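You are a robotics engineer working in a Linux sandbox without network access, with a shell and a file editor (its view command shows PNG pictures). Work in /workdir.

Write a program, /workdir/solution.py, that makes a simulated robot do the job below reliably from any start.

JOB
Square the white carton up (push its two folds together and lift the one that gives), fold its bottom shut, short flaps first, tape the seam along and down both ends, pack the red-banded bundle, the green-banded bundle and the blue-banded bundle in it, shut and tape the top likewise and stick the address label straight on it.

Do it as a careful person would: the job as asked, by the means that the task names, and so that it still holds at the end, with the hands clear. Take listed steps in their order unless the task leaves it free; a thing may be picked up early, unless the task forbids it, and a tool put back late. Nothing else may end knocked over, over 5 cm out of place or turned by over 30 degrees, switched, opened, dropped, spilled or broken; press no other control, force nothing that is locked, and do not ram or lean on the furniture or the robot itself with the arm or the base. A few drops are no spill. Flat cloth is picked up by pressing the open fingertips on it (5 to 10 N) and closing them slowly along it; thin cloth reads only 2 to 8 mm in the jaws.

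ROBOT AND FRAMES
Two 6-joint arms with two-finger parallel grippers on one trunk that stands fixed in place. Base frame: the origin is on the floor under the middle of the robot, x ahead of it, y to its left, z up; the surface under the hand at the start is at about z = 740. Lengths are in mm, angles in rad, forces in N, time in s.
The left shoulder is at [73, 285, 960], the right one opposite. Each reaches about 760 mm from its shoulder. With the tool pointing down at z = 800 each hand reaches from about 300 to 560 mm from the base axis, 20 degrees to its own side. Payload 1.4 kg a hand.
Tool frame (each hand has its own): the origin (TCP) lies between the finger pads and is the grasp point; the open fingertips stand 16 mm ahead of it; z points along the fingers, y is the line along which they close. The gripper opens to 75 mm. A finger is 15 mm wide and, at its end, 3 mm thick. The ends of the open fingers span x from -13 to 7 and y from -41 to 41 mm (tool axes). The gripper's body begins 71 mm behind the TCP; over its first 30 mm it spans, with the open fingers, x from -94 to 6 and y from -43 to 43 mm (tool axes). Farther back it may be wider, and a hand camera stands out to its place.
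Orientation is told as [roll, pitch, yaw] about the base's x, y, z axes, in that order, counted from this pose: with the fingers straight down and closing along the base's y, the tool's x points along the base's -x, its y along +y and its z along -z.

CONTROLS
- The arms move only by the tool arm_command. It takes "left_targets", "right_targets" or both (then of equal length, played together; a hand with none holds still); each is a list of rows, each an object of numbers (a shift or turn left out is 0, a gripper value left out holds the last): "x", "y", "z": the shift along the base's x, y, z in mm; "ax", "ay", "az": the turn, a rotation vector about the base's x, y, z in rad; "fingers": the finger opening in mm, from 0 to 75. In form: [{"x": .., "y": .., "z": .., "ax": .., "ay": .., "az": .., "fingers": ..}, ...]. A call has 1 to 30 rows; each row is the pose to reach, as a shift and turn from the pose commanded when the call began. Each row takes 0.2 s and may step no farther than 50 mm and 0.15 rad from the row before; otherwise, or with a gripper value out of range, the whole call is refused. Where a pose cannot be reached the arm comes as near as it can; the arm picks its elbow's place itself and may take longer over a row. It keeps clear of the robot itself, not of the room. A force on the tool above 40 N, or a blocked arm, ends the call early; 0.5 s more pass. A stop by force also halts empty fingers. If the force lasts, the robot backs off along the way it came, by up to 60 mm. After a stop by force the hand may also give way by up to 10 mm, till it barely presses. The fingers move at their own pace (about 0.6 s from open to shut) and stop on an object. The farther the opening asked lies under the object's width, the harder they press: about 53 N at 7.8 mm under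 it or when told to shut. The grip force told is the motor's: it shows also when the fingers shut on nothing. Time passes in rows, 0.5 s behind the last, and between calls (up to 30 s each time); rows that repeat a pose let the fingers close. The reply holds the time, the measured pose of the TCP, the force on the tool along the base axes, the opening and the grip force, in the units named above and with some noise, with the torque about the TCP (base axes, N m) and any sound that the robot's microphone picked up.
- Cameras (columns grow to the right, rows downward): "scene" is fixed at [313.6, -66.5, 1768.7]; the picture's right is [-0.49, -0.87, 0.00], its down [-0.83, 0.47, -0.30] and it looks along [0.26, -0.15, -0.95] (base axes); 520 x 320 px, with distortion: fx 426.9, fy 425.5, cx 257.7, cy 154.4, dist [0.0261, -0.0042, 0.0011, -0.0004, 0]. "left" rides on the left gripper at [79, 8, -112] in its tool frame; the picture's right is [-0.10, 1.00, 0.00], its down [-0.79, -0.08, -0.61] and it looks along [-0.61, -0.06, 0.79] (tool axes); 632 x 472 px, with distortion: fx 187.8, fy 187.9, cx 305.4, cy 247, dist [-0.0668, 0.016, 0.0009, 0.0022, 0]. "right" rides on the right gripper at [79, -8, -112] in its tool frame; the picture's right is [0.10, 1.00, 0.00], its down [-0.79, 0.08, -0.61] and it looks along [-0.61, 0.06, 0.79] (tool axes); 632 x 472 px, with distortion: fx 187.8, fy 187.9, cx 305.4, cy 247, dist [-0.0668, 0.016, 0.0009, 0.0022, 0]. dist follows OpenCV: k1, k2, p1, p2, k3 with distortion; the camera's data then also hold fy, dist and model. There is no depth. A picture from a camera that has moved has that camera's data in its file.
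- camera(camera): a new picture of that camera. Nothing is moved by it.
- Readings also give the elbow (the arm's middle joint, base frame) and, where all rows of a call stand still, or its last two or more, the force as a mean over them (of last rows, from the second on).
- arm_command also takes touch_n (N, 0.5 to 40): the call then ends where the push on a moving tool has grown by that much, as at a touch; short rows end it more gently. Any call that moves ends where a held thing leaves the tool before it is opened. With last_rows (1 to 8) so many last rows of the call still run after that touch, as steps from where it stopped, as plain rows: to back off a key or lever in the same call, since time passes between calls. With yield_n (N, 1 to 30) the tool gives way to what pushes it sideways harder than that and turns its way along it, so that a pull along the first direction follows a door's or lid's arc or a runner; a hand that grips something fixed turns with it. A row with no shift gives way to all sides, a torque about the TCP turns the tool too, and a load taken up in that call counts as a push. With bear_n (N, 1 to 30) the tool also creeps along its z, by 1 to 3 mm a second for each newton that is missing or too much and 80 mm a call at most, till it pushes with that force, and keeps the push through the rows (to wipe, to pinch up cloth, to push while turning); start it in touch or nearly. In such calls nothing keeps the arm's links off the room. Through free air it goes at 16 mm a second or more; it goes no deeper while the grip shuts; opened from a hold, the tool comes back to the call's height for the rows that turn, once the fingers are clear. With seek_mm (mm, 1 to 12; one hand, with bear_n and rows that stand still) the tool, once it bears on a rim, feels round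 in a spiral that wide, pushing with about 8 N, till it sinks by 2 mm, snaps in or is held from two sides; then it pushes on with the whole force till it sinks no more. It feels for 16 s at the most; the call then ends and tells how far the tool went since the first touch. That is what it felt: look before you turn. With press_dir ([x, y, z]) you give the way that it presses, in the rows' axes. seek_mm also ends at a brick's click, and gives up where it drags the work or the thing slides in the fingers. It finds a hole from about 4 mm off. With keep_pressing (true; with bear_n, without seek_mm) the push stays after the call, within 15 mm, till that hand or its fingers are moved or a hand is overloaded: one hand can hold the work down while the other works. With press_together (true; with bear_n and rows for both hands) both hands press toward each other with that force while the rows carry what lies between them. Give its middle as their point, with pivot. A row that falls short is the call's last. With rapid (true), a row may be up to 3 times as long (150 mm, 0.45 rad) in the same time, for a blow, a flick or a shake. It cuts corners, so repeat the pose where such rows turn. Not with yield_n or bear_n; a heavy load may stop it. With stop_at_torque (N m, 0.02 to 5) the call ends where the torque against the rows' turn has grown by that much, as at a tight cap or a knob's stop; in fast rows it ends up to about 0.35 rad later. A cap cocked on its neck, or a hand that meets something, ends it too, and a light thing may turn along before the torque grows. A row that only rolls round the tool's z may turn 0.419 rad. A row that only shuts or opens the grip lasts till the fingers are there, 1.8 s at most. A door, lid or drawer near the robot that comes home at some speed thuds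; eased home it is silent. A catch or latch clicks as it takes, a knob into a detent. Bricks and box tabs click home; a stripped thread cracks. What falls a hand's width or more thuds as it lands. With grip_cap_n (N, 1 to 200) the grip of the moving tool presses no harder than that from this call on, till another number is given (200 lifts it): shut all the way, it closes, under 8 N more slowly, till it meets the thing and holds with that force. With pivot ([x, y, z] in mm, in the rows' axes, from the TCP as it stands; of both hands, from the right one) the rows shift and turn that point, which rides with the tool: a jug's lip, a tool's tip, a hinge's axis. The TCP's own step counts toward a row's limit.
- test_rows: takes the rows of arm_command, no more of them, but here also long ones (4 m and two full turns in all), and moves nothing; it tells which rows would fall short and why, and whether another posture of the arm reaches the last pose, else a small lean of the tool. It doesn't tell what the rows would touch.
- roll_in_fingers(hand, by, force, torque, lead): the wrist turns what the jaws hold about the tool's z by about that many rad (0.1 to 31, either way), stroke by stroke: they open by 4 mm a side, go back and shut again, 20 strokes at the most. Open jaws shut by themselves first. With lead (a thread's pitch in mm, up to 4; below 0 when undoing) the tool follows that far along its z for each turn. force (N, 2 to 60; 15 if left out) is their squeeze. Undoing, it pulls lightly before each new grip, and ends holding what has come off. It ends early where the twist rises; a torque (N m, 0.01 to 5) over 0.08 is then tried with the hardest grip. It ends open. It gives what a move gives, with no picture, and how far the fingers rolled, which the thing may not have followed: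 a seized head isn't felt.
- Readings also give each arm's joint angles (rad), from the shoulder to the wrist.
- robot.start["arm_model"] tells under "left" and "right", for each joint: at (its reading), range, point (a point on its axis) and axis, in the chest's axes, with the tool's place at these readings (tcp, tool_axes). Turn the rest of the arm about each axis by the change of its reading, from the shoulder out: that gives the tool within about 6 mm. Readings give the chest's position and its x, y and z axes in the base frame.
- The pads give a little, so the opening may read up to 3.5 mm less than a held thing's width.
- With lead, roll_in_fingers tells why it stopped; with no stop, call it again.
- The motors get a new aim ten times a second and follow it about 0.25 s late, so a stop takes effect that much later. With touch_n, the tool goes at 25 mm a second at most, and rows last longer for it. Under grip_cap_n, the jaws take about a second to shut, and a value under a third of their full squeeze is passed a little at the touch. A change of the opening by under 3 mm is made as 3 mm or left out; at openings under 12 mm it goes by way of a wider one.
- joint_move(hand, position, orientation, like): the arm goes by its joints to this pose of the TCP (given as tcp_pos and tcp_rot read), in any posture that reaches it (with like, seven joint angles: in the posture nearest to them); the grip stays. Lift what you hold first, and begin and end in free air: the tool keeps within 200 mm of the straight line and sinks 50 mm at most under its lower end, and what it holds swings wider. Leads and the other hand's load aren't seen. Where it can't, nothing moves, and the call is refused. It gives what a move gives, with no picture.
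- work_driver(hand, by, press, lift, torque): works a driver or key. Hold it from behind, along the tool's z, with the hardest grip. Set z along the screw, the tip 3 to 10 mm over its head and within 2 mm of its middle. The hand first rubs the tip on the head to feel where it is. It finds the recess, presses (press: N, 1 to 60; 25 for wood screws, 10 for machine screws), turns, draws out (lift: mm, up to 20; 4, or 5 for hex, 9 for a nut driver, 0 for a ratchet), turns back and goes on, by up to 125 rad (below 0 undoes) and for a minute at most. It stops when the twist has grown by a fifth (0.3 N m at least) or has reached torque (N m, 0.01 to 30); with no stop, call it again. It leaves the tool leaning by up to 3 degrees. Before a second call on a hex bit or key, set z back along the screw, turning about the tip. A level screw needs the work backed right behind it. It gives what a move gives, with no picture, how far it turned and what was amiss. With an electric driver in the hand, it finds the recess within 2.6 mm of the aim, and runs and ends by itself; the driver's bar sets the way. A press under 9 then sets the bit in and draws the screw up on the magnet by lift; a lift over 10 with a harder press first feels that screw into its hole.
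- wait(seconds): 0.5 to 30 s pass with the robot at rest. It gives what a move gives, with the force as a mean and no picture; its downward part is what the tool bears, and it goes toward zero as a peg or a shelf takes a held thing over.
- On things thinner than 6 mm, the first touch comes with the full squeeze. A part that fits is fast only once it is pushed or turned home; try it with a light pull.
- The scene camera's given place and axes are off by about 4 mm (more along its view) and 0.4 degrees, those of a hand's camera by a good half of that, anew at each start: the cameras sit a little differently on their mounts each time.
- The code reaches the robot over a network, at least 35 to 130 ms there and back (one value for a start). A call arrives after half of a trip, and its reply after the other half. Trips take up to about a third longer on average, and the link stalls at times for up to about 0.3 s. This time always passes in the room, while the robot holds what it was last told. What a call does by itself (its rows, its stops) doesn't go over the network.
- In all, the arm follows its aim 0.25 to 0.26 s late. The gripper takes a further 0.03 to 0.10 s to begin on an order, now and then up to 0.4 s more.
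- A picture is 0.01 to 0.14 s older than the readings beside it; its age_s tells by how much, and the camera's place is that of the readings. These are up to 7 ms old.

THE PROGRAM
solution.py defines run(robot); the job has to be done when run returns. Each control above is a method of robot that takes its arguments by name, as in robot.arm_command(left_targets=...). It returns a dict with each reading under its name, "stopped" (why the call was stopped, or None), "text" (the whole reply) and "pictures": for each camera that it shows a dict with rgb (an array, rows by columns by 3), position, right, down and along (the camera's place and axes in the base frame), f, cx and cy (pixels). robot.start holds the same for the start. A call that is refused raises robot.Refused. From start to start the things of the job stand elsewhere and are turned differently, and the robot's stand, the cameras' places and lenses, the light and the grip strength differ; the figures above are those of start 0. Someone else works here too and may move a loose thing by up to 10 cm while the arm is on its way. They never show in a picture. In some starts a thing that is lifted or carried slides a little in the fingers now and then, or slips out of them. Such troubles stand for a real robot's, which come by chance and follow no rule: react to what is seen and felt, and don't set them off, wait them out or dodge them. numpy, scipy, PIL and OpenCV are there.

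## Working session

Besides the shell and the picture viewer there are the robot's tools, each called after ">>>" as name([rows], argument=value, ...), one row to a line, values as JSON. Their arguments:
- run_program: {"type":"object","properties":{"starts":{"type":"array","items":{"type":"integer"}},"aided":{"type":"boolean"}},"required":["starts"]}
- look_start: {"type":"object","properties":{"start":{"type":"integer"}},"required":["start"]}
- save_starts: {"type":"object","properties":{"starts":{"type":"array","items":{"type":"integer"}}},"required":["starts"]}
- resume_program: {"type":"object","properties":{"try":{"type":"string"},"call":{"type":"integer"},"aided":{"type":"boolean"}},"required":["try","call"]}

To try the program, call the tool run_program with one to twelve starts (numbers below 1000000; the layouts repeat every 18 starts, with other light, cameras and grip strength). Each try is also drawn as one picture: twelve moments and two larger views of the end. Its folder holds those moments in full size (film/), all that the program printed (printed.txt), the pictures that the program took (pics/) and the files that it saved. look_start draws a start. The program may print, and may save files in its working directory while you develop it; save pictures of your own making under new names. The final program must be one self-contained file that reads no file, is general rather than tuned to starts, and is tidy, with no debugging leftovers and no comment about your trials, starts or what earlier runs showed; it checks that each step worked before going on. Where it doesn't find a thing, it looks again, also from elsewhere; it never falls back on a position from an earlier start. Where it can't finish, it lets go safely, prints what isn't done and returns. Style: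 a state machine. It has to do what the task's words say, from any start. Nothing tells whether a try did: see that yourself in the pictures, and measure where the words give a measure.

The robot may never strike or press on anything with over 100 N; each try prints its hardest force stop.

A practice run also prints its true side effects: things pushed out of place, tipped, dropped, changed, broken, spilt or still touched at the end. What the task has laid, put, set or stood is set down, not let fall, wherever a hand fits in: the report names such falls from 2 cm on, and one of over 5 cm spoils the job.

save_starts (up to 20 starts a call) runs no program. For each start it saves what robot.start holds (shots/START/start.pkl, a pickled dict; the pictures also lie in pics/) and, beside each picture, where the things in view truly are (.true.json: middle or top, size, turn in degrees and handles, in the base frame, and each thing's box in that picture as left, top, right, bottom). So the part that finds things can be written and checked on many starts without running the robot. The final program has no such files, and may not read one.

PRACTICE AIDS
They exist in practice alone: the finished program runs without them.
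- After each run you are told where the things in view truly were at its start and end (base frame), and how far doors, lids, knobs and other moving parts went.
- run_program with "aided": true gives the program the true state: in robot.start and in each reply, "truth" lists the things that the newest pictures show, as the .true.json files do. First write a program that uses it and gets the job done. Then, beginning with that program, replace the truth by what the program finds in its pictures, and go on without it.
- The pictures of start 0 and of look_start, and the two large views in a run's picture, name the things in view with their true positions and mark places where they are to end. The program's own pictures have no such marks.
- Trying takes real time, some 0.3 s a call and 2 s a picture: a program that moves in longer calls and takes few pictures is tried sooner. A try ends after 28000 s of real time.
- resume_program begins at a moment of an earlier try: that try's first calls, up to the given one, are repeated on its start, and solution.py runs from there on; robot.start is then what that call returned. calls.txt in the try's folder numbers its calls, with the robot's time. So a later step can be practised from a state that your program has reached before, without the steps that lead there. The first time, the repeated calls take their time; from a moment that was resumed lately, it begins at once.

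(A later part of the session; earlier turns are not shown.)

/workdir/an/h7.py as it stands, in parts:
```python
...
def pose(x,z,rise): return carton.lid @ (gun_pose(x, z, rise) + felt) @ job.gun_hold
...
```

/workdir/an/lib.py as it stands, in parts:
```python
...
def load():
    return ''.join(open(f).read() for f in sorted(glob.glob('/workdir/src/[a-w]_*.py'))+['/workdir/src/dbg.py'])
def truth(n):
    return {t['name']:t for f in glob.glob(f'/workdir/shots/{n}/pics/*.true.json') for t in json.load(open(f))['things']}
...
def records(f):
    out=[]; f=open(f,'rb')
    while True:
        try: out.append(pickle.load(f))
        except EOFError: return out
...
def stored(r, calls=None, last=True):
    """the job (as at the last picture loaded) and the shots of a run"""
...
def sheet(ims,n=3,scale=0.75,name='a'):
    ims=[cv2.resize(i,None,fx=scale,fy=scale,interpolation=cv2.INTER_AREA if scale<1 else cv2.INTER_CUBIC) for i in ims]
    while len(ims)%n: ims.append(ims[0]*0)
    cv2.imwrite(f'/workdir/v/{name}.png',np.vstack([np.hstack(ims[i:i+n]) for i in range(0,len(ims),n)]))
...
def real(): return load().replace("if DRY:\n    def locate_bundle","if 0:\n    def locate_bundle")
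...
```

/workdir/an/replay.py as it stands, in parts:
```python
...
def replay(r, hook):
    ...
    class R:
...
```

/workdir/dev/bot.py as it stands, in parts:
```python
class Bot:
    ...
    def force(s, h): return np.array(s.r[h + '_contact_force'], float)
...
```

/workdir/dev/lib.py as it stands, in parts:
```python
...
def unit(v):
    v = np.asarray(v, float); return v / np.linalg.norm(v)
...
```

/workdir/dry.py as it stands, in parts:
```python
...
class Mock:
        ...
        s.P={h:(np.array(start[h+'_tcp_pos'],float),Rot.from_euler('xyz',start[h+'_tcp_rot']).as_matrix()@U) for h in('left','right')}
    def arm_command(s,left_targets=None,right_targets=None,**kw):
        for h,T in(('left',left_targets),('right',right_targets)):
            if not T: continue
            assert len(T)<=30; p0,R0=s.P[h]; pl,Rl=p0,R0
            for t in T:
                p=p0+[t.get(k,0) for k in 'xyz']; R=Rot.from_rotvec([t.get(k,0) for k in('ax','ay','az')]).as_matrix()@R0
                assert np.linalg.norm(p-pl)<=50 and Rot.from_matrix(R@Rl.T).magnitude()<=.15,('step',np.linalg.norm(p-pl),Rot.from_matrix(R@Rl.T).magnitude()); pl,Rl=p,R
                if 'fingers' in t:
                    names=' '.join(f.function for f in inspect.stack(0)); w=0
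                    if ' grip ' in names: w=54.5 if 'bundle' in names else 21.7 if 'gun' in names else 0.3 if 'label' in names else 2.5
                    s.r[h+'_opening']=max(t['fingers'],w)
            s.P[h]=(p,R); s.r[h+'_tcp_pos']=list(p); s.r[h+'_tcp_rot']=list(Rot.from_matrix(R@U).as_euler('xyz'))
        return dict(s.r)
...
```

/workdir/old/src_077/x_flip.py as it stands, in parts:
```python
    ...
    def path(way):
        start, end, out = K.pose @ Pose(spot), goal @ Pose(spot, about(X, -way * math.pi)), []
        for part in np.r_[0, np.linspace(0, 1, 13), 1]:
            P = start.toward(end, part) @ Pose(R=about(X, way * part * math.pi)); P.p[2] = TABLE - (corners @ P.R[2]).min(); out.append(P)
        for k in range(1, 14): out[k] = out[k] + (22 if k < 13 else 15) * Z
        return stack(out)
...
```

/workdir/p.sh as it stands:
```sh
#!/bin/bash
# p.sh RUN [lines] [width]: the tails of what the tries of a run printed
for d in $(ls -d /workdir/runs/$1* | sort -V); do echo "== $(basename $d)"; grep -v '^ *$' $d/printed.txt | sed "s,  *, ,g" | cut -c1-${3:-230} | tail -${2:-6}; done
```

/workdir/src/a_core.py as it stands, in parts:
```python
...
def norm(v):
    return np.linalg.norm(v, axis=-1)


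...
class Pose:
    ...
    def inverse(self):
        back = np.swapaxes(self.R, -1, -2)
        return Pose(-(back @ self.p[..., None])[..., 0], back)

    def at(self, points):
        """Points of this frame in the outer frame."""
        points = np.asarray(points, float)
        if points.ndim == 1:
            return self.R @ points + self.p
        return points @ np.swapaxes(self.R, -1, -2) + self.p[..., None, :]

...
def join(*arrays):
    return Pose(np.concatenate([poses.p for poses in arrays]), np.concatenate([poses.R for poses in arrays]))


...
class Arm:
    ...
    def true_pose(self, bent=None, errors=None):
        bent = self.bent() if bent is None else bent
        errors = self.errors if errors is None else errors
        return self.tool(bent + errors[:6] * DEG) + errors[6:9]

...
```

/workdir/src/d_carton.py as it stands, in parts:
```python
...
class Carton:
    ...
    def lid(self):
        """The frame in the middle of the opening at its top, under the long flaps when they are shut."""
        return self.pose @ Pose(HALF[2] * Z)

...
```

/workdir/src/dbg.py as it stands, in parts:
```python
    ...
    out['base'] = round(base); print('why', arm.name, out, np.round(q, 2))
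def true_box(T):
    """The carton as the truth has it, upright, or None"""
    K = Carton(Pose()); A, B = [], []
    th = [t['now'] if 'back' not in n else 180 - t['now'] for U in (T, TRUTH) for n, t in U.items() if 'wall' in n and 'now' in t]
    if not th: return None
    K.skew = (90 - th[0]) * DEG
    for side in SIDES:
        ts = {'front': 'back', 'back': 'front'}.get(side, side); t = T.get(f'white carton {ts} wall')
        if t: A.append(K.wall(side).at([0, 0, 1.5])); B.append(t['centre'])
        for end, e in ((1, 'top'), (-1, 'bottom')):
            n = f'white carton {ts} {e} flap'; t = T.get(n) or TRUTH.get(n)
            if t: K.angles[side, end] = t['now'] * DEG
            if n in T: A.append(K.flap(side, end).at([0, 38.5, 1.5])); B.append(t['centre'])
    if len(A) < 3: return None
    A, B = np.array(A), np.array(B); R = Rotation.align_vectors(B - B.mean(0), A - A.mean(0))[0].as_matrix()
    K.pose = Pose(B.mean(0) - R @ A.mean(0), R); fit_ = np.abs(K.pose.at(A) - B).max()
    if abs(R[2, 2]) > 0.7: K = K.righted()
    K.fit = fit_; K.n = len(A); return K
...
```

>>> resume_program(try="102_start6", call=688, aided=true)

```text
start 6: the program ran to its end; ended at 1407 s after 56 calls; force stops 0; side effects: none; picture: runs/105_start6/film.png
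truly, at the start (base frame, mm): red-banded bundle middle [506.0, -210.0, 757.0], turned -76.0 degrees; white carton inside top [280.0, -216.0, 818.0], turned -135.0 degrees; green-banded bundle middle [407.0, -18.0, 757.0], turned 102.0 degrees; blue-banded bundle middle [508.0, 81.0, 757.0], turned -119.0 degrees; address label middle [590.0, -110.0, 815.0], turned -135.0 degrees; white carton front top flap middle [374.0, -310.0, 742.0], turned to 0.0 degrees (shut 90.0, open 0.0); white carton back top flap middle [268.0, -416.0, 751.0], turned to 0.0 degrees (shut 90.0, open 0.0); white carton left top flap middle [396.0, -283.0, 748.0], turned to 0.0 degrees (shut 90.0, open 0.0); white carton back wall middle [205.0, -354.0, 751.0], turned to 178.0 degrees (shut 90.0, open 0.0); white carton left wall middle [336.0, -223.0, 748.0], turned to 2.0 degrees (shut 90.0, open 0.0); carton leaflet middle [505.0, -547.0, 873.0], turned -135.0 degrees; white carton left bottom flap middle [276.0, -163.0, 748.0], turned to 0.0 degrees (shut 90.0, open 0.0); white carton front bottom flap middle [248.0, -185.0, 742.0], turned to 0.0 degrees (shut 90.0, open 0.0); white carton back bottom flap middle [142.0, -291.0, 751.0], turned to 0.0 degrees (shut 90.0, open 0.0); red tape gun middle [30.0, -548.0, 769.0], turned -35.0 degrees; label feeder middle [609.0, -128.0, 777.0], turned -135.0 degrees
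truly, at the end (base frame, mm): white carton middle [355.0, -233.0, 792.0], turned 94.0 degrees; address label middle [590.0, -110.0, 815.0], turned -135.0 degrees; white carton right top flap middle [426.0, -157.0, 839.0], turned to 89.7 degrees (shut 90.0, open 0.0); white carton front top flap middle [393.0, -230.0, 843.0], turned to 90.0 degrees (shut 90.0, open 0.0); white carton right wall middle [425.0, -119.0, 792.0], turned to 92.2 degrees (shut 90.0, open 0.0); white carton back top flap middle [471.0, -231.0, 843.0], turned to 90.0 degrees (shut 90.0, open 0.0); red tape gun middle [27.0, -547.0, 769.0], turned -34.0 degrees; white carton back wall middle [509.0, -229.0, 792.0], turned to 87.8 degrees (shut 90.0, open 0.0); white carton front bottom flap middle [393.0, -230.0, 742.0], turned to 90.0 degrees (shut 90.0, open 0.0); letter u block middle [-124.0, -633.0, 752.0], turned -127.0 degrees; label feeder middle [609.0, -128.0, 777.0], turned -135.0 degrees; letter t block middle [-177.0, -580.0, 752.0], turned 51.0 degrees; letter r block middle [-165.0, -674.0, 752.0], turned -140.0 degrees; letter f block middle [-218.0, -621.0, 752.0], turned -129.0 degrees; letter c block middle [-206.0, -715.0, 752.0], turned -139.0 degrees; letter n block middle [-259.0, -662.0, 752.0], turned -144.0 degrees
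truly, parts that move: white carton front top flap turns from 90 (shut) to 0 (open) degrees: 0 at the start, 0 to 90.1 on the way, 90 at the end; white carton back top flap turns from 90 (shut) to 0 (open) degrees: 0 at the start, 0 to 90.1 on the way, 90 at the end; white carton left top flap turns from 90 (shut) to 0 (open) degrees: 0 at the start, 0 to 89.7 on the way, 89.7 at the end; white carton back wall turns from 90 (shut) to 0 (open) degrees: 178 at the start, 87.8 to 178 on the way, 87.8 at the end; white carton left wall turns from 90 (shut) to 0 (open) degrees: 2 at the start, 2 to 92.2 on the way, 92.2 at the end; white carton left bottom flap turns from 90 (shut) to 0 (open) degrees: 0 at the start, 0 to 0 on the way, 0 at the end; white carton front bottom flap turns from 90 (shut) to 0 (open) degrees: 0 at the start, 0 to 90 on the way, 90 at the end; white carton back bottom flap turns from 90 (shut) to 0 (open) degrees: 0 at the start, 0 to 0 on the way, 0 at the end
```

```bash
cd /workdir && ./p.sh 105 28 170 | sed 's/np.float64//g'; ls runs/105_start6/pics | tail -8
```

```text
== 105_start6
 [696] ((125.5), -45, 85, -7) | [ 430. -224. 791.] yaw -88 th 92 L90 R90 F90 B90 | l1,-4,4 r-2,2,0
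 [697] ((125.5), -13, 85, -6.5, -1) | [ 430. -224. 791.] yaw -88 th 92 L90 R90 F90 B90 | l1,-4,4 r-0,1,-1
 [699] (104, 22, 82) | [ 430. -224. 791.] yaw -88 th 92 L90 R90 F90 B90 | l1,-3,4 r1,6,3
 [700] (104, 15.5, 82, 0, 3) | [ 430. -224. 791.] yaw -88 th 92 L90 R90 F90 B90 | l1,-3,4 r-1,-6,-6
 [701] (104, 15.5, 82, 0, 7) | [ 430. -224. 791.] yaw -88 th 92 L90 R90 F90 B90 | l1,-3,4 r1,0,-0
 [702] (25, 15.5, 82, -1, 7) | [ 430. -224. 791.] yaw -88 th 92 L90 R90 F90 B90 | l1,-3,3 r-4,2,-0
 [706] (-104, 15.5, 18, -1, 7) | [ 430. -224. 791.] yaw -88 th 92 L90 R90 F90 B90 | l2,1,-2 r-2,5,3
 [707] (-133, -21, -10) | [ 430. -224. 791.] yaw -88 th 92 L90 R90 F90 B90 | l2,1,-1 r0,-1,-1
 [710] steady 26.79460852055061 15.16947603536444 1.1115314591467802 [-75. -0. 3.] [ 0.54 -0.16 -0.82] | [ 430. -224. 791.] yaw -88 th 92 L90 R90 F90 B90 | l2,1,-1 r1,-1,
 [716] ((-125.5), -21, -10, 3) | [ 430. -224. 791.] yaw -88 th 92 L90 R90 F90 B90 | l0,-0,4 r4,-5,-1
 [718] ((-125.5), -21, -10, 7.5) | [ 431. -226. 791.] yaw -87 th 92 L90 R90 F90 B90 | l-0,2,4 r2,-6,-1
HEARD 719 rip, snap, rip
 [719] ((-125.5), -63, 0, 7.5, 1) | [ 431. -226. 791.] yaw -87 th 92 L90 R90 F90 B90 | l-0,2,4 r3,-3,2
 [720] ((-125.5), -63, 0) | [ 431. -226. 791.] yaw -87 th 92 L90 R90 F90 B90 | l-0,2,4 r-0,-1,2
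 [724] (-190, -30, 35) | [ 432. -230. 791.] yaw -86 th 92 L90 R90 F90 B90 | l-1,0,1 r-1,3,3
[724] -> put_gun_down t=1355 real=218
HEARD 725 snap
 [727] hold [-79.53 -25.31 -9.65] [ 0.08 -1.5 0.1 ] | no box | l0,1,1 r1,0,3
[732] -> check_tape t=1376 real=256
 sight_carton 734r (0 -1 -1 y0.4 s-0 0 0 0 -0)
 sight_carton 737r (-0 1 -1 y0.2 s-0 0 0 -0 -0)
 find_carton (0 -1 -1 y0.4 s-0 0 0 0 0)
 [739] right [9 9 7 8] [0 0 0 0] | [ 432. -231. 791.] yaw -86 th 92 L90 R90 F90 B90 | l-1,0,1 r-2,0,2
 [742] left [8 8 8 8] [0 0 0 0] | [ 432. -231. 792.] yaw -86 th 92 L90 R90 F90 B90 | l-4,2,2 r-2,1,0
[742] -> return_gun t=0 real=290
 locate 744 0.82 (5 -1 2.1) z0
[744] -> take_label t=0 real=295
end 744
812_right.json
812_right.png
814_right.json
814_right.png
818_left.json
818_left.png
820_right.json
820_right.png
```

View /workdir/runs/105_start6/film.png

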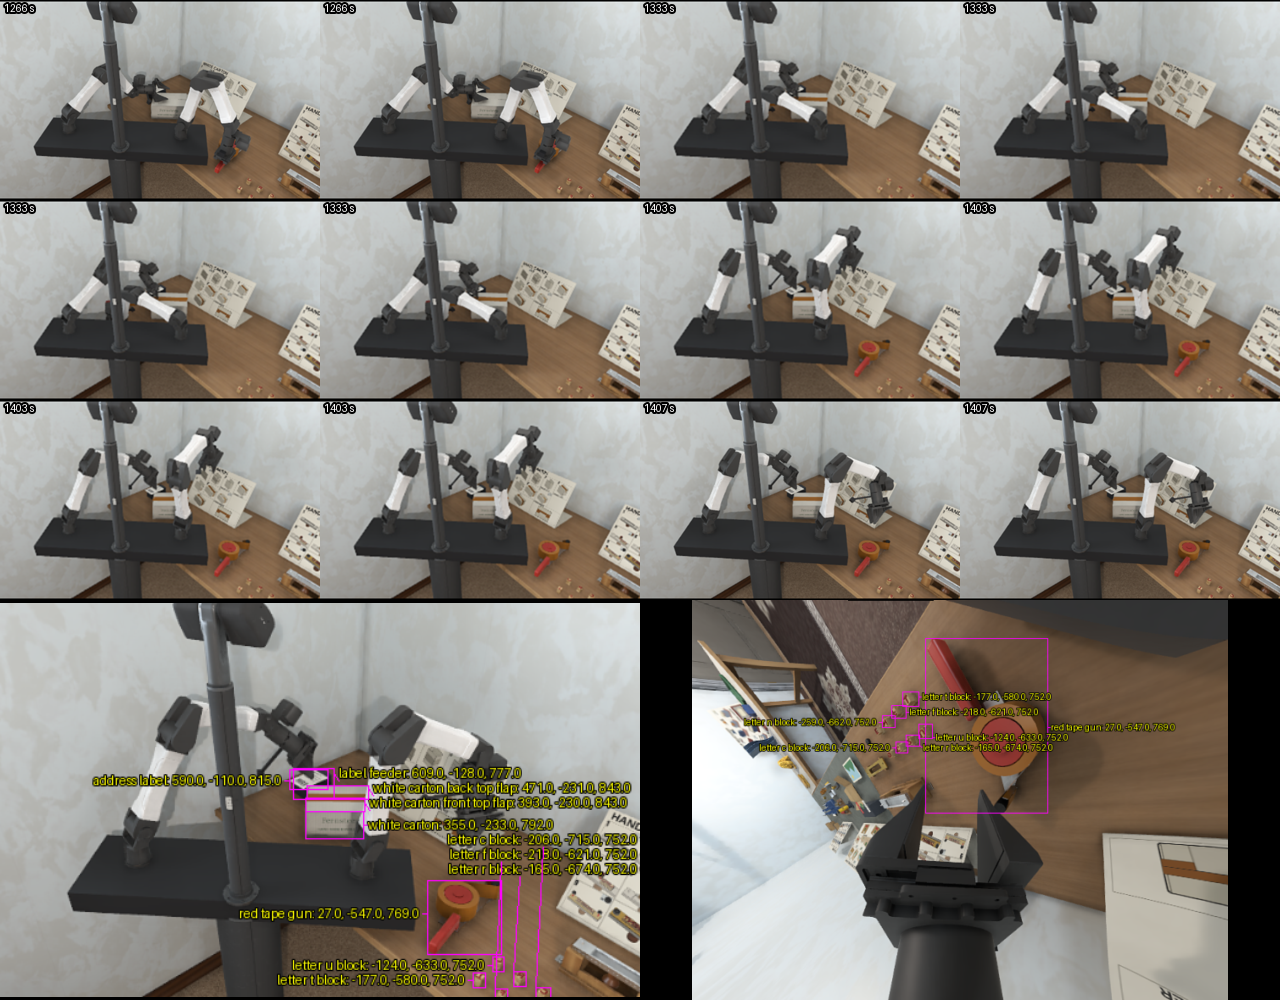

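```bash
cd /workdir && python3 - <<'EOF'
import cv2,numpy as np
a=[cv2.imread(f'/workdir/runs/105_start6/pics/{n}.png')[::-1,::-1] for n in ('814_right','818_left')]
cv2.imwrite('/workdir/v/a.png',np.hstack([cv2.resize(i[60:472,100:530],None,fx=1.6,fy=1.6,interpolation=cv2.INTER_CUBIC) for i in a]))
EOF
python3 - <<'EOF'
import pickle,glob
for d in sorted(glob.glob('/workdir/runs/*')):
    try: f=open(d+'/log.pkl','rb')
    except: continue
    k=0; out=[]
    while True:
        try: r=pickle.load(f)
        except EOFError: break
        if isinstance(r,dict) and r.get('heard'): out.append(f"{k}:"+r['heard'].replace('rip','r').replace(', ',''))
        k+=1
    if out and d.split('/')[-1]>'060': print(d.split('/')[-1],' '.join(out)[:230])
EOF
```

```text
060_start1 6:rr 7:rr 13:snapr 14:r 18:snap
061_start1 0:rr 1:r 2:r
062_start1 10:r 12:r
067_start1 6:r 7:r 9:r 10:r 11:r 15:rr 16:rr 18:r 26:snap
069_start1 4:r 5:r 7:r 8:r 9:r 13:rrr 14:r 15:rr 25:r 27:r 38:snap
072_start1 1:snap
074_start1 44:thud
091_start6 76:r 77:r 81:snaprr 84:rrr 85:r 87:snap
092_start6 33:r 34:r 38:rr 41:rrrrrr 42:r 58:snap
094_start6 8:r 9:r 13:rr 16:rrrrrr 17:r
097_start6 7:r 8:r 12:r 13:rr 16:rrrrr 17:r 27:r 30:r 36:snap
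102_start6 153:r 154:r 158:r 159:rr 162:rrrrrr 163:r 172:r
103_start6 9:r 10:r 14:r 15:rr 18:rrrrr 19:r 29:r
105_start6 8:r 9:r 13:r 14:rr 17:rrrrr 18:r 28:r 31:rsnapr 37:snap
```

View /workdir/v/a.png

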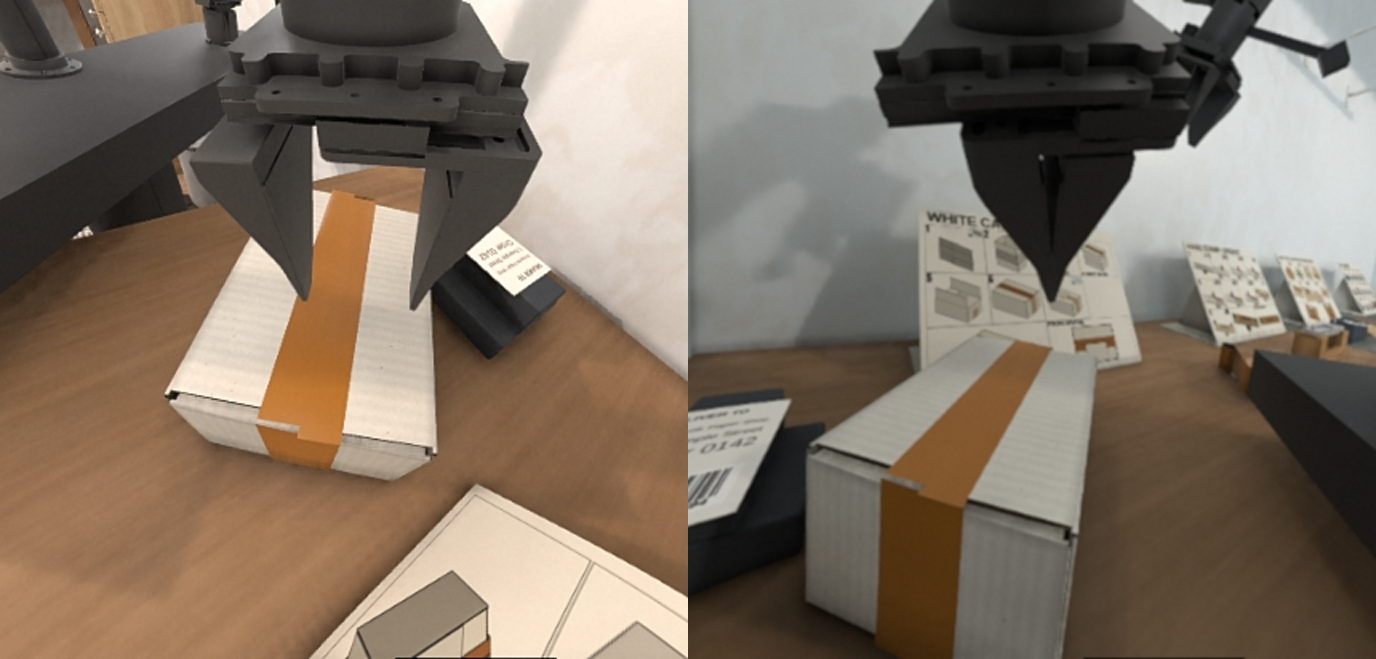

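```bash
cd /workdir && cat > /tmp/a.py <<'EOF'
exec(open('/workdir/an/replay.py').read())
for run,lo,hi in (('091',76,88),('097',27,37),('105',28,38)):
    def hook(G,job,k,kw,r):
        a=job.right
        if not lo<=k<=hi or 'right_targets' not in kw: return
        keep=dict(a.__dict__); G['_note'](job,r); P=a.true_pose()@job.gun_hold.inverse(); T={t['name']:t for t in r.get('truth') or []}
        K=G['true_box'](T) or job.carton; L=K.lid.inverse()@P; x=L.R[:,0]
        t=T.get('red tape gun',{})
        print(run,k,len(kw['right_targets']),'roller',np.round(L.at(G['ROLLER'])),'rise %.1f'%np.degrees(np.arctan2(-x[2],x[0])),'yaw %.1f'%np.degrees(np.arcsin(x[1])),'roll %.1f'%np.degrees(np.arcsin(L.R[1,1])),np.round(a.force@K.pose.R),r.get('heard',''),{c:t.get(c) for c in('yaw','tilt')})
        a.__dict__.update(keep)
    try: replay(run,hook)
    except Exception as e: print(run,repr(e))
EOF
timeout 550 python3 /tmp/a.py; grep -n "rise\|cut\|snap" NOTES* notes* 2>/dev/null | head
```

```text
091 76 5 roller [126.  -3. -43.] rise 85.2 yaw 0.1 roll -0.1 [ 8.  0. -5.] rip {'yaw': -106.0, 'tilt': 87}
091 77 5 roller [125.  -4. -14.] rise 85.4 yaw -0.3 roll -0.0 [ 7.  2. -4.] rip {'yaw': -109.0, 'tilt': 87}
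091 79 16 roller [106.  -1.  27.] rise 82.0 yaw 0.7 roll 0.2 [ 0.  2. -5.]  {'yaw': -90.0, 'tilt': 87}
091 80 10 roller [101. -11.   8.] rise 82.8 yaw -1.9 roll 0.3 [-0. -2.  1.]  {'yaw': -109.0, 'tilt': 85}
091 81 11 roller [23. -2.  8.] rise 82.3 yaw 0.1 roll 0.8 [2. 1. 3.] snap, rip, rip {'yaw': -96.0, 'tilt': 87}
091 84 30 roller [-76.   3.  11.] rise 33.5 yaw 1.1 roll -0.4 [-2.  1.  4.] rip, rip, rip {'yaw': -75.0, 'tilt': 89}
091 85 8 roller [-104.    4.   12.] rise 18.4 yaw 1.3 roll 0.2 [ 2. -1.  3.] rip {'yaw': -75.0, 'tilt': 90}
091 86 21 roller [-128.   -1.  -13.] rise -5.8 yaw -1.1 roll -1.5 [ 2. -2. -1.]  {'yaw': -77.0, 'tilt': 93}
091 87 30 roller [171.  32. -25.] rise 73.2 yaw 1.2 roll -1.3 [-0.  1. -7.] snap {'yaw': -79.0, 'tilt': 88}
091 88 3 roller [161.   0. -30.] rise 83.5 yaw -0.2 roll -1.1 [ 1.  1. -6.]  {'yaw': -103.0, 'tilt': 87}
097 27 3 roller [-121.   -4.  -30.] rise -9.8 yaw -1.5 roll 0.1 [-6.  2. -5.] rip {'yaw': -84.0, 'tilt': 91}
097 29 4 roller [-121.   -4.  -30.] rise -9.5 yaw 0.2 roll -0.2 [-9.  1. -2.]  {'yaw': -84.0, 'tilt': 91}
097 30 4 roller [-121.   -2.  -69.] rise 0.1 yaw 0.7 roll -0.2 [-8.  2. -1.] rip {'yaw': -83.0, 'tilt': 91}
097 31 6 roller [-125.   -2.  -70.] rise 0.7 yaw 1.3 roll -0.5 [-0.  1. -3.]  {'yaw': -83.0, 'tilt': 91}
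097 34 30 roller [-175.   -8.  -69.] rise 41.2 yaw 1.6 roll 2.2 [ 2. -0. -6.]  {'yaw': -81.0, 'tilt': 90}
097 35 5 roller [-198.   -8.  -45.] rise 34.0 yaw 1.8 roll 2.1 [ 3. -2. -3.]  {'yaw': -81.0, 'tilt': 90}
097 36 30 roller [225.  13. -83.] rise 121.2 yaw -5.1 roll -64.8 [-1. -4. -6.] snap {'yaw': 104.0, 'tilt': 60}
097 37 30 roller [ 437. -372. -124.] rise 0.1 yaw 50.1 roll 39.9 [ 1.  0. -2.]  {'yaw': -33.0, 'tilt': 1}
105 28 3 roller [-121.   -3.  -30.] rise -9.5 yaw -1.3 roll 0.0 [-5.  0. -5.] rip {'yaw': -89.0, 'tilt': 91}
105 30 4 roller [-121.   -3.  -30.] rise -9.3 yaw -2.3 roll -0.0 [-8.  0. -5.]  {'yaw': -89.0, 'tilt': 91}
105 31 4 roller [-120.    0.  -68.] rise -0.1 yaw -2.2 roll -0.3 [-4. -0.  0.] rip, snap, rip {'yaw': -89.0, 'tilt': 91}
105 32 6 roller [-123.    2.  -68.] rise -0.1 yaw -1.2 roll -0.4 [ 2. -1. -5.]  {'yaw': -88.0, 'tilt': 91}
105 35 30 roller [-171.    6.  -59.] rise 42.7 yaw -0.8 roll -1.1 [ 5. -3. -1.]  {'yaw': -86.0, 'tilt': 91}
105 36 5 roller [-192.    9.  -35.] rise 35.1 yaw -0.7 roll -0.9 [ 2. -1. -3.]  {'yaw': -87.0, 'tilt': 91}
105 37 30 roller [292. -56.  -0.] rise 120.2 yaw -8.2 roll -75.5 [-0.  1. -5.] snap {'yaw': 105.0, 'tilt': 59}
105 38 29 roller [ 434. -323.  -44.] rise -0.1 yaw 55.2 roll 34.8 [ 0. -0. -3.]  {'yaw': -33.0, 'tilt': 2}
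```

```bash
cd /workdir && ls v | head -80 | tr '\n' ' '; ls; ls old old/*| tr '\n' ' ' | cut -c1-1500; grep -l -i "leaflet" old/e/* | head
```

```text
a.png b.png c__start1.png c__start7.png c_start11.png c_start25.png m0.png m1.png scenes0.png scenes1.png __pycache__
an
crop.py
dev
dry.py
film.py
go.sh
kin0.py
lg.py
mk.py
mk.sh
old
p.sh
p2.sh
p3.sh
pics
pr.sh
runs
shots
show.py
solution.py
src
start0
v
old: e src_077 x  old/e: e10.py e11.py e12.py e13.py e14.py e15.py e16.py e17.py e18.py e19.py e20.py e21.py e22.py e23.py e24.py e25.py e26.py e27.py e28.py e29.py e30.py e31.py e32.py e33.py e34.py e35.py e36.py e37.py e38.py e39.py e40.py e41.py e42.py e43.py e44.py e45.py e46.py e47.py e48.py e49.py e50.py e51.py e52.py e53.py e54.py e55.py e56.py e57.py e58.py e59.py e60.py e7.py e8.py e9.py off.py  old/src_077: a_core.py b_body.py c_see.py d_carton.py dbg.py e10.py e11.py e12.py e13.py e14.py e15.py e16.py e17.py e18.py e19.py e20.py e21.py e22.py e23.py e24.py e25.py e26.py e27.py e28.py e29.py e30.py e31.py e32.py e33.py e34.py e35.py e36.py e37.py e38.py e39.py e40.py e41.py e42.py e43.py e44.py e45.py e46.py e47.py e48.py e49.py e50.py e51.py e52.py e53.py e54.py e55.py e56.py e57.py e58.py e59.py e60.py e7.py e8.py e9.py off.py x_flip.py x_fold.py x_gun.py x_iron.py x_label.py x_lib.py x_pack.py x_pinch.py x_shut.py  old/x: x_flip.py x_fold.py x_gun.py x_iron.py x_label.py x_lib.py x_pack.py x_pinch.py x_shut.py 
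old/e/e7.py
```

```bash
cd /workdir && cat > /tmp/a.py <<'EOF'
exec(open('/workdir/an/lib.py').read()); exec(real())
# rectify the leaflet from the nearest pictures of recent runs
best=[]
for d in sorted(glob.glob('/workdir/runs/*'))[-22:]:
    if not os.path.exists(d+'/shots.pkl'): continue
    for call,name,pic,fz,T in records(d+'/shots.pkl'):
        t=T.get('carton leaflet')
        if t:
            v=np.array(t['centre'])-pic['position']; best.append((norm(v)+400*(1-unit(v)@pic['along']),os.path.basename(d),call))
best.sort(); print(best[:6])
ims=[]
for _,r,call in best[:4]:
    job,(s,)=stored(r,[call]); ims.append(s.rgb[::-1,::-1,::-1].copy())
sheet(ims,2,1.0)
EOF
python3 /tmp/a.py; cat old/e/e7.py | head -30
```

```text
[(np.float64(444.94988847575553), '105_start6', 691), (np.float64(447.3369386162552), '103_start6', 691), (np.float64(479.8672045912784), '088_start6', 256), (np.float64(482.1790804296345), '100_start6', 434), (np.float64(493.25903029920045), '089_start6', 256), (np.float64(500.703797018365), '087_start6', 269)]


def look_poses(b, arm, C, n):
    G = Rotation.random(20000, random_state=2).as_matrix(); G = G[G[:, 2, 2] < -0.2]
    p = C.p + b.random.uniform([-200, -200, 90], [200, 300, 300], (len(G), 3))
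    q, room = arm.reach(Pose(p, G))
    d = unit(((C.p - p)[:, None] @ G)[:, 0] - [79, 0, -112])
    ok = (room > 0.1) & (d @ unit([-0.05, 0, 1]) > 0.92) & (norm(C.p - p) < 330)
    q = q[ok]; q = q[b.clearance(arm, q) > 45]
    chosen = [q[0]]
    while len(chosen) < n:
        chosen.append(q[np.min([norm((q - c) * [1.5, 1.5, 1.5, 1, 1, 0.6]) for c in chosen], 0).argmax()])
    out = [arm.q]
    while chosen:
        out.append(chosen.pop(int(np.argmin([np.abs(c - out[-1]).max() for c in chosen]))))
    print(len(q), 'candidates')
    return [arm.tool(c) for c in out[1:]]
def park(b, arm):
    b.travel(arm, arm.tool([-0.5 if arm is b.left else 0.5, -0.1, 1.5, 1.2, 1.57, 0]))
def run(robot):
    b = Body(robot); C = true_flat(); true_things(b); S = []
    c = np.array(TRUTH['carton leaflet']['centre']); print(TRUTH.keys())
    for arm in (b.right, b.left):
        park(b, b.other(arm))
        for k, P in enumerate(look_poses(b, arm, C, 10)):
            b.travel(arm, P); s = snap(b, arm, f'{arm.name}{k}'); true_things(b)
            m = sight_line(s, flat_outline(), C)
            print(k, None if m is None else len(m[0]), end='; ')
            if m: S.append((s, m))
    C2, res = calibrate(S, C)
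```

View /workdir/v/a.png

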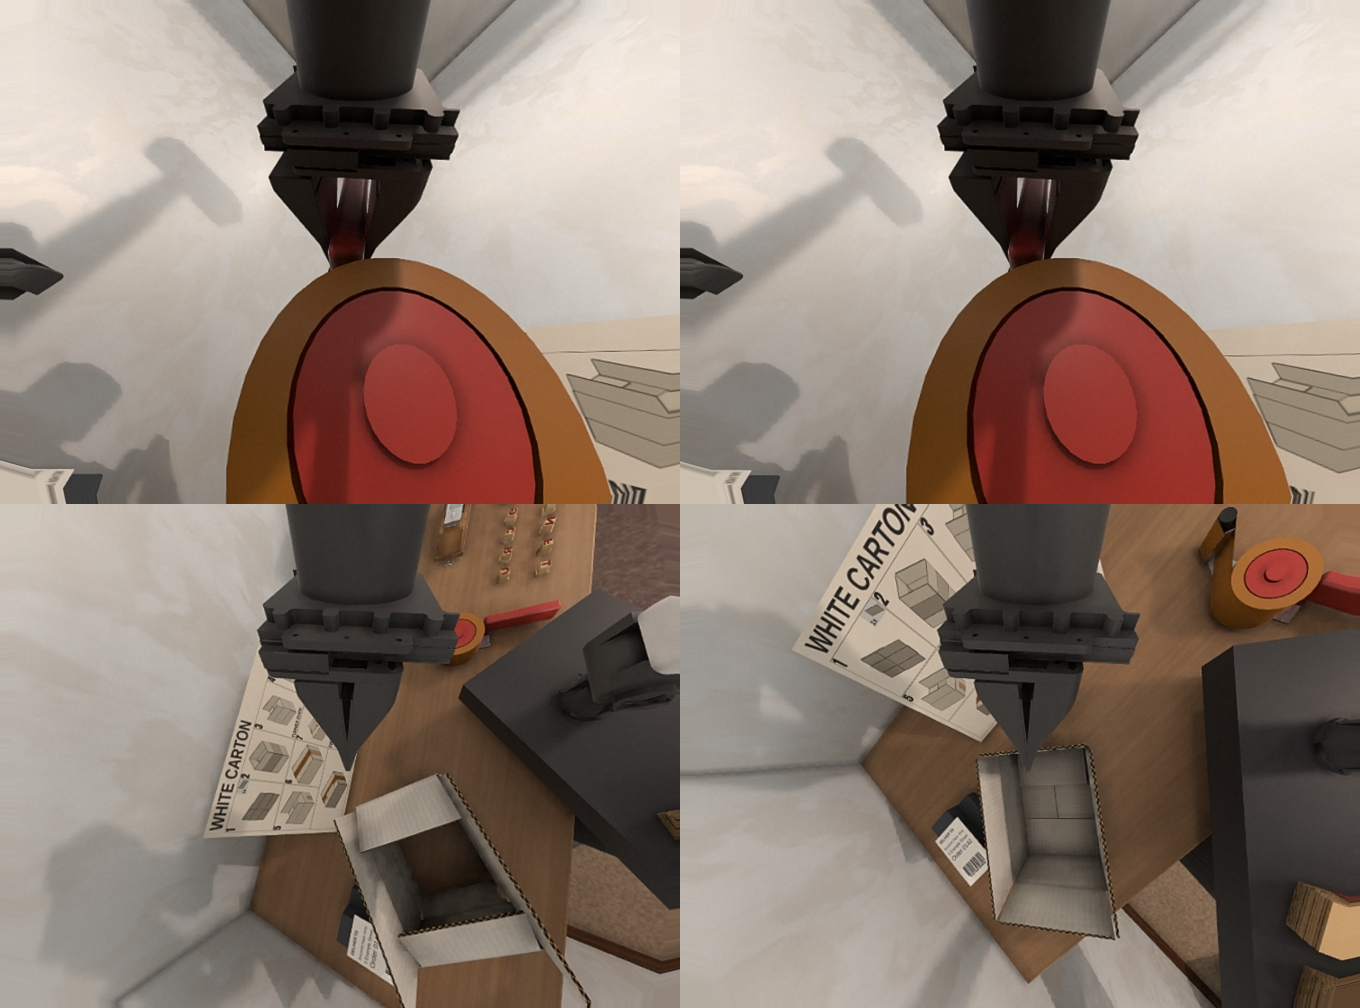

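```bash
cd /workdir && cat src/g_survey.py; cat an/c4.py an/g1.py; cat > /tmp/a.py <<'EOF'
exec(open('/workdir/an/lib.py').read()); exec(load())
for n in range(18):
    T=truth(n); t=T.get('address label'); f=T.get('label feeder')
    print(n,t and (t['centre'],t['yaw']),f and f.get('size'), end=' | ')
EOF
python3 /tmp/a.py
```

```text
# ---------------------------------------------------------------- getting to know the place

def overview(job):
    """Pictures of the whole table from high above."""
    arm, shots = job.right, []
    for heading, roll in ((0.55, 1.2), (1.0, 0), (0.15, -1.6), (-0.4, -1.2), (-1.0, -1.7), (-1.0, 1.2)):
        job.travel(arm, arm.tool([heading, -0.1, 1.45, 1.5, math.pi / 2, roll]))
        shots.append(job.shot(arm))
    return shots


def find_flat(shots):
    """The flat carton's pose and the sightings of it, in pictures that are not yet calibrated."""
    guesses = [search([shot], FLAT, flat_pose(350, -250, 0), (240, 300), 90, 20) for shot in shots]
    guesses += [slid(guess, (0, 0, 180)) for guess in guesses]
    seen = [list(filter(None, (sighting(shot, FLAT.at(guess)) for shot in shots))) for guess in guesses]
    return max(zip(guesses, seen), key=lambda pair: sum(len(one[1]) for one in pair[1]))


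def find_table(shots, things):
    """The frame in the table's front left corner, x along its front, given places of things that lie on it."""
    changes = grid(np.arange(-560, -30, 6), [0], span(24, 1.5))
    poses = flat_pose(*things.mean(0)[:2], 0) @ Pose(R=about(Z, (changes[:, 2] - 135) * DEG)) @ Pose(changes * X)
    poses = poses[poses.inverse().at(things)[..., 0].min(-1) > 15]
    side = poses[support(shots, TABLE_SIDE, poses, 7).argmax()]
    x = fit(shots, lambda x: TABLE_SIDE.at(side.nudged([x[0], 0, 0, 0, 0, x[1]])), (8, 2))[0]
    side = side.nudged([x[0], 0, 0, 0, 0, x[1]])
    depths = side.local(things)[:, 1].min() + np.arange(-260, -18, 3.0)
    points = side.at(grid(depths, np.arange(20, 900, 10), [0])[:, [1, 0, 2]])
    total, count = 0, 0
    for shot in shots:
        white, warm = (shot.colour_at(colour, points).reshape(len(depths), -1, 8) for colour in (whiteness, warmth))
        step = sum(np.abs((values[4:] - values[:-4]).mean(-1)) for values in (np.log(white + 0.1), warm))
        usual = middle(white[warm > 0.3])
        wood = ((warm[4:] > 0.3) & (white[:-4] < 1.25 * usual + 0.6)).all(-1) & np.isfinite(step)
        total, count = total + np.where(wood, np.minimum(step, 0.2), 0).sum(-1), count + wood.sum(-1)
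    return side @ Pose(depths[2 + (total / (count + 15)).argmax()] * Y)


def feeder_part(shots, label):
    """How much of the feeder's dark foot shows where it would, behind a label that lies so."""
    points = label.at(grid(span(50, 10), (50, 65, 78), [-50]))
    return sum(((shot.colour_at(warmth, points) < 0.1) & (shot.colour_at(whiteness, points) < 0.9)).sum()
               for shot in shots)


def place_things(job, shots):
    """Finds the things on the table in pictures, and notes them as obstacles. Gives the names of those not found."""
    missing = []
    for colour in BANDS:
        pose = locate_bundle(shots, colour, flat_pose(500, -50, 0), (300, 400))
        job.note_bundle(colour, pose) if pose else missing.append(f'the {colour}-banded bundle')
    pose, part = locate(shots, LABEL, flat_pose(640, -50, 0, LABEL_HEIGHT), (260, 360), 90, 9)
    pose = max((pose, slid(pose, (0, 0, 180))), key=lambda one: feeder_part(shots, one))
    job.note_label(pose) if part > 0.4 else missing.append('the label')
    pose, part = locate(shots, GUN, flat_pose(200, -550, 0, GUN_HEIGHT), (260, 240), 180, 12)
    job.note_gun(pose) if part > 0.4 else missing.append('the tape gun')
    pose, part = locate(shots, LEAFLET, flat_pose(520, -380, -125 * DEG), (260, 340), 60, 18)
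    if part > 0.4:
        job.things['leaflet'] = block(pose @ LEAN, (-215, 0, -30), (215, 312, 4))
    job.table = find_table(shots, np.array([pose.p for pose in (job.flat, *job.bundles.values())]))
    job.things['wall'] = block(job.table, (-200, -2000, -800), (0, 2000, 2000))
    return missing


def varied_views(job, arm, count):
    """Tool poses that show the flat carton from postures as unlike as can be, in a short order."""
    poses, _, part = job.viewpoints(arm, job.flat.at(FLAT.points[::8]), (200, 430), 0.45, count=15000)
    q = arm.reach(poses)[0]
    q = q[(job.clearance(arm, q) > 45) & (part > min(0.6, 0.8 * part.max()))]
    chosen, order = [arm.q], [arm.q]
    while len(chosen) <= min(count, len(q)):
        chosen.append(q[np.min([norm((q - one) * [1.5, 1.5, 1.5, 1, 1, 0.6]) for one in chosen], 0).argmax()])
    chosen.pop(0)
    while chosen:
        order.append(chosen.pop(int(np.argmin([np.abs(one - order[-1]).max() for one in chosen]))))
    return [arm.true_pose(one) for one in order[1:]]


def study_arm(job, arm, sightings):
    """Learns an arm's errors by looking at the flat carton from many sides. Gives the pictures."""
    shots = []
    for pose in varied_views(job, arm, 10):
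        job.travel(arm, pose, margin=30)
        shots.append(job.shot(arm))
        seen = sighting(shots[-1], FLAT.at(job.flat))
        if seen:
            sightings.append(seen)
            job.flat = calibrate(sightings, FLAT, job.flat)[0]
    return shots


def survey(job):
    """Finds the things, and learns from the flat carton how far the arms are off their readings."""
    job.rest(job.left)
    job.shot(job.left)
    shots = overview(job)
    guess, sightings = find_flat(shots)
    if len(sightings) < 2:
        raise Failed('the flat carton is not in sight')
    job.flat = calibrate(sightings, FLAT, guess)[0]
    job.note_flat(job.flat)
    place_things(job, shots)
    for arm in (job.right, job.left):
        study_arm(job, arm, sightings)
        job.rest(arm)
    if len(sightings) < 12:
        raise Failed('the flat carton was not seen often enough')
    missing = place_things(job, overview(job))
    if missing:
        raise Failed('not found: ' + ', '.join(missing))
    return shelve
exec(open('/workdir/an/lib.py').read()); exec(load())
import time
def setup(n):
    T=truth(n); TRUTH.clear(); TRUTH.update(T); job=Job(Rb(n))
    for a in job.arms:
        a.q=np.array([0.25 if a is job.left else -0.55, -0.25, 1.45, 1.35, math.pi / 2, 0]); a.sent=a.read=a.tool(a.q); a.aim=Step(a.sent)
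    for c in BANDS: job.note_bundle(c,true_pose_of(c+'-banded bundle'))
    job.note_flat(true_flat()); L=true_pose_of('address label') if 'address label' in T else flat_pose(760,-80,-150*DEG); L.p[2]=LABEL_HEIGHT; job.note_label(L)
    G=(true_pose_of('red tape gun') if 'red tape gun' in T else flat_pose(120,-620,-40*DEG))@Pose([31.4,6.2,29]); job.note_gun(G)
    return job
def tables():
    if os.path.exists('/workdir/an/tables.pkl'): return pickle.load(open('/workdir/an/tables.pkl','rb'))
    out={}
    for d in sorted(glob.glob('/workdir/runs/07[89]*')+glob.glob('/workdir/runs/08[01]*')):
        n=int(d.split('start')[1])
        try:
            job=Job(Rb(1)); TRUTH.clear(); thaw(job,pickle.loads(records(d+'/state.pkl')[-1][2])); T=job.table
            if T is None and n not in out:
                job,S=stored(os.path.basename(d)); T=None
            if T: out[n]=(T.p,T.R)
        except Exception as e: print(d,e)
    pickle.dump(out,open('/workdir/an/tables.pkl','wb')); return out
def setup2(n):
    job=setup(n); t=tables().get(n)
    job.table=Pose(*t) if t else flat_pose(560,170,-136*DEG)
    if not t:
        loc=job.table.local(np.array([p.p for p in job.bundles.values()]+[job.flat.p])); job.table=job.table@Pose([min(0,loc[:,0].min()-65),min(0,loc[:,1].min()-70),0])
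    L=true_pose_of('carton leaflet') if 'carton leaflet' in TRUTH else flat_pose(640,-480,-130*DEG); L=L@Pose([0,-80,0]); job.things['leaflet']=block(L@LEAN,(-215,0,-30),(215,312,4))
    job.things['wall']=block(job.table,(-200,-2000,-800),(0,2000,2000)); return job

KN=pickle.load(open('/workdir/an/known.pkl','rb'))
def setup3(n):
    job=setup2(n); k=KN.get(n,{})
    if 'tgun' in k: job.note_gun(Pose(*k['tgun']))
    if 'label' in k: job.note_label(Pose(*k['label']))
    if 'table' in k: job.table=Pose(*k['table']); job.things['wall']=block(job.table,(-200,-2000,-800),(0,2000,2000))
    if 'leaflet' in k: job.things['leaflet']=Block(Pose(*k['leaflet'][:2]),2*k['leaflet'][2])
    job.forget('carton'); job.forget('bundle'); return job
exec(open('/workdir/an/c4.py').read())
for n in range(18):
    job=setup3(n); out=f'{n} L{np.round(job.label.p[:2])} '
    for h in (ON_FLAPS,ON_BOTTOM):
        W=work_place(job,h); out+=f' | {np.round(W.p[:2])} {yaw_of(W)/DEG:.0f} {work_scores(job,stack([W]))[0]:.2f}'
    print(out)
0 ([766.0, -201.0, 815.0], -109.0) None | 1 ([763.0, -82.0, 815.0], -155.0) None | 2 ([667.0, -33.0, 815.0], -127.0) None | 3 ([632.0, -172.0, 815.0], -129.0) [120.0, 118.0, 75.0] | 4 ([689.0, -204.0, 815.0], -125.0) None | 5 ([679.0, 99.0, 815.0], -129.0) None | 6 ([590.0, -110.0, 815.0], -135.0) [120.0, 118.0, 75.0] | 7 ([709.0, -129.0, 815.0], -126.0) None | 8 ([660.0, -149.0, 815.0], -109.0) [120.0, 118.0, 75.0] | 9 ([735.0, -76.0, 815.0], -134.0) None | 10 ([645.0, -217.0, 815.0], -109.0) [120.0, 118.0, 75.0] | 11 ([725.0, -115.0, 815.0], -141.0) None | 12 ([741.0, -181.0, 815.0], -140.0) None | 13 ([667.0, -176.0, 815.0], -138.0) None | 14 ([590.0, -110.0, 815.0], -135.0) [120.0, 118.0, 75.0] | 15 ([626.0, -145.0, 815.0], -135.0) [120.0, 118.0, 75.0] | 16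 ([680.0, -128.0, 815.0], -164.0) None | 17 ([773.0, -175.0, 815.0], -120.0) None | 
```

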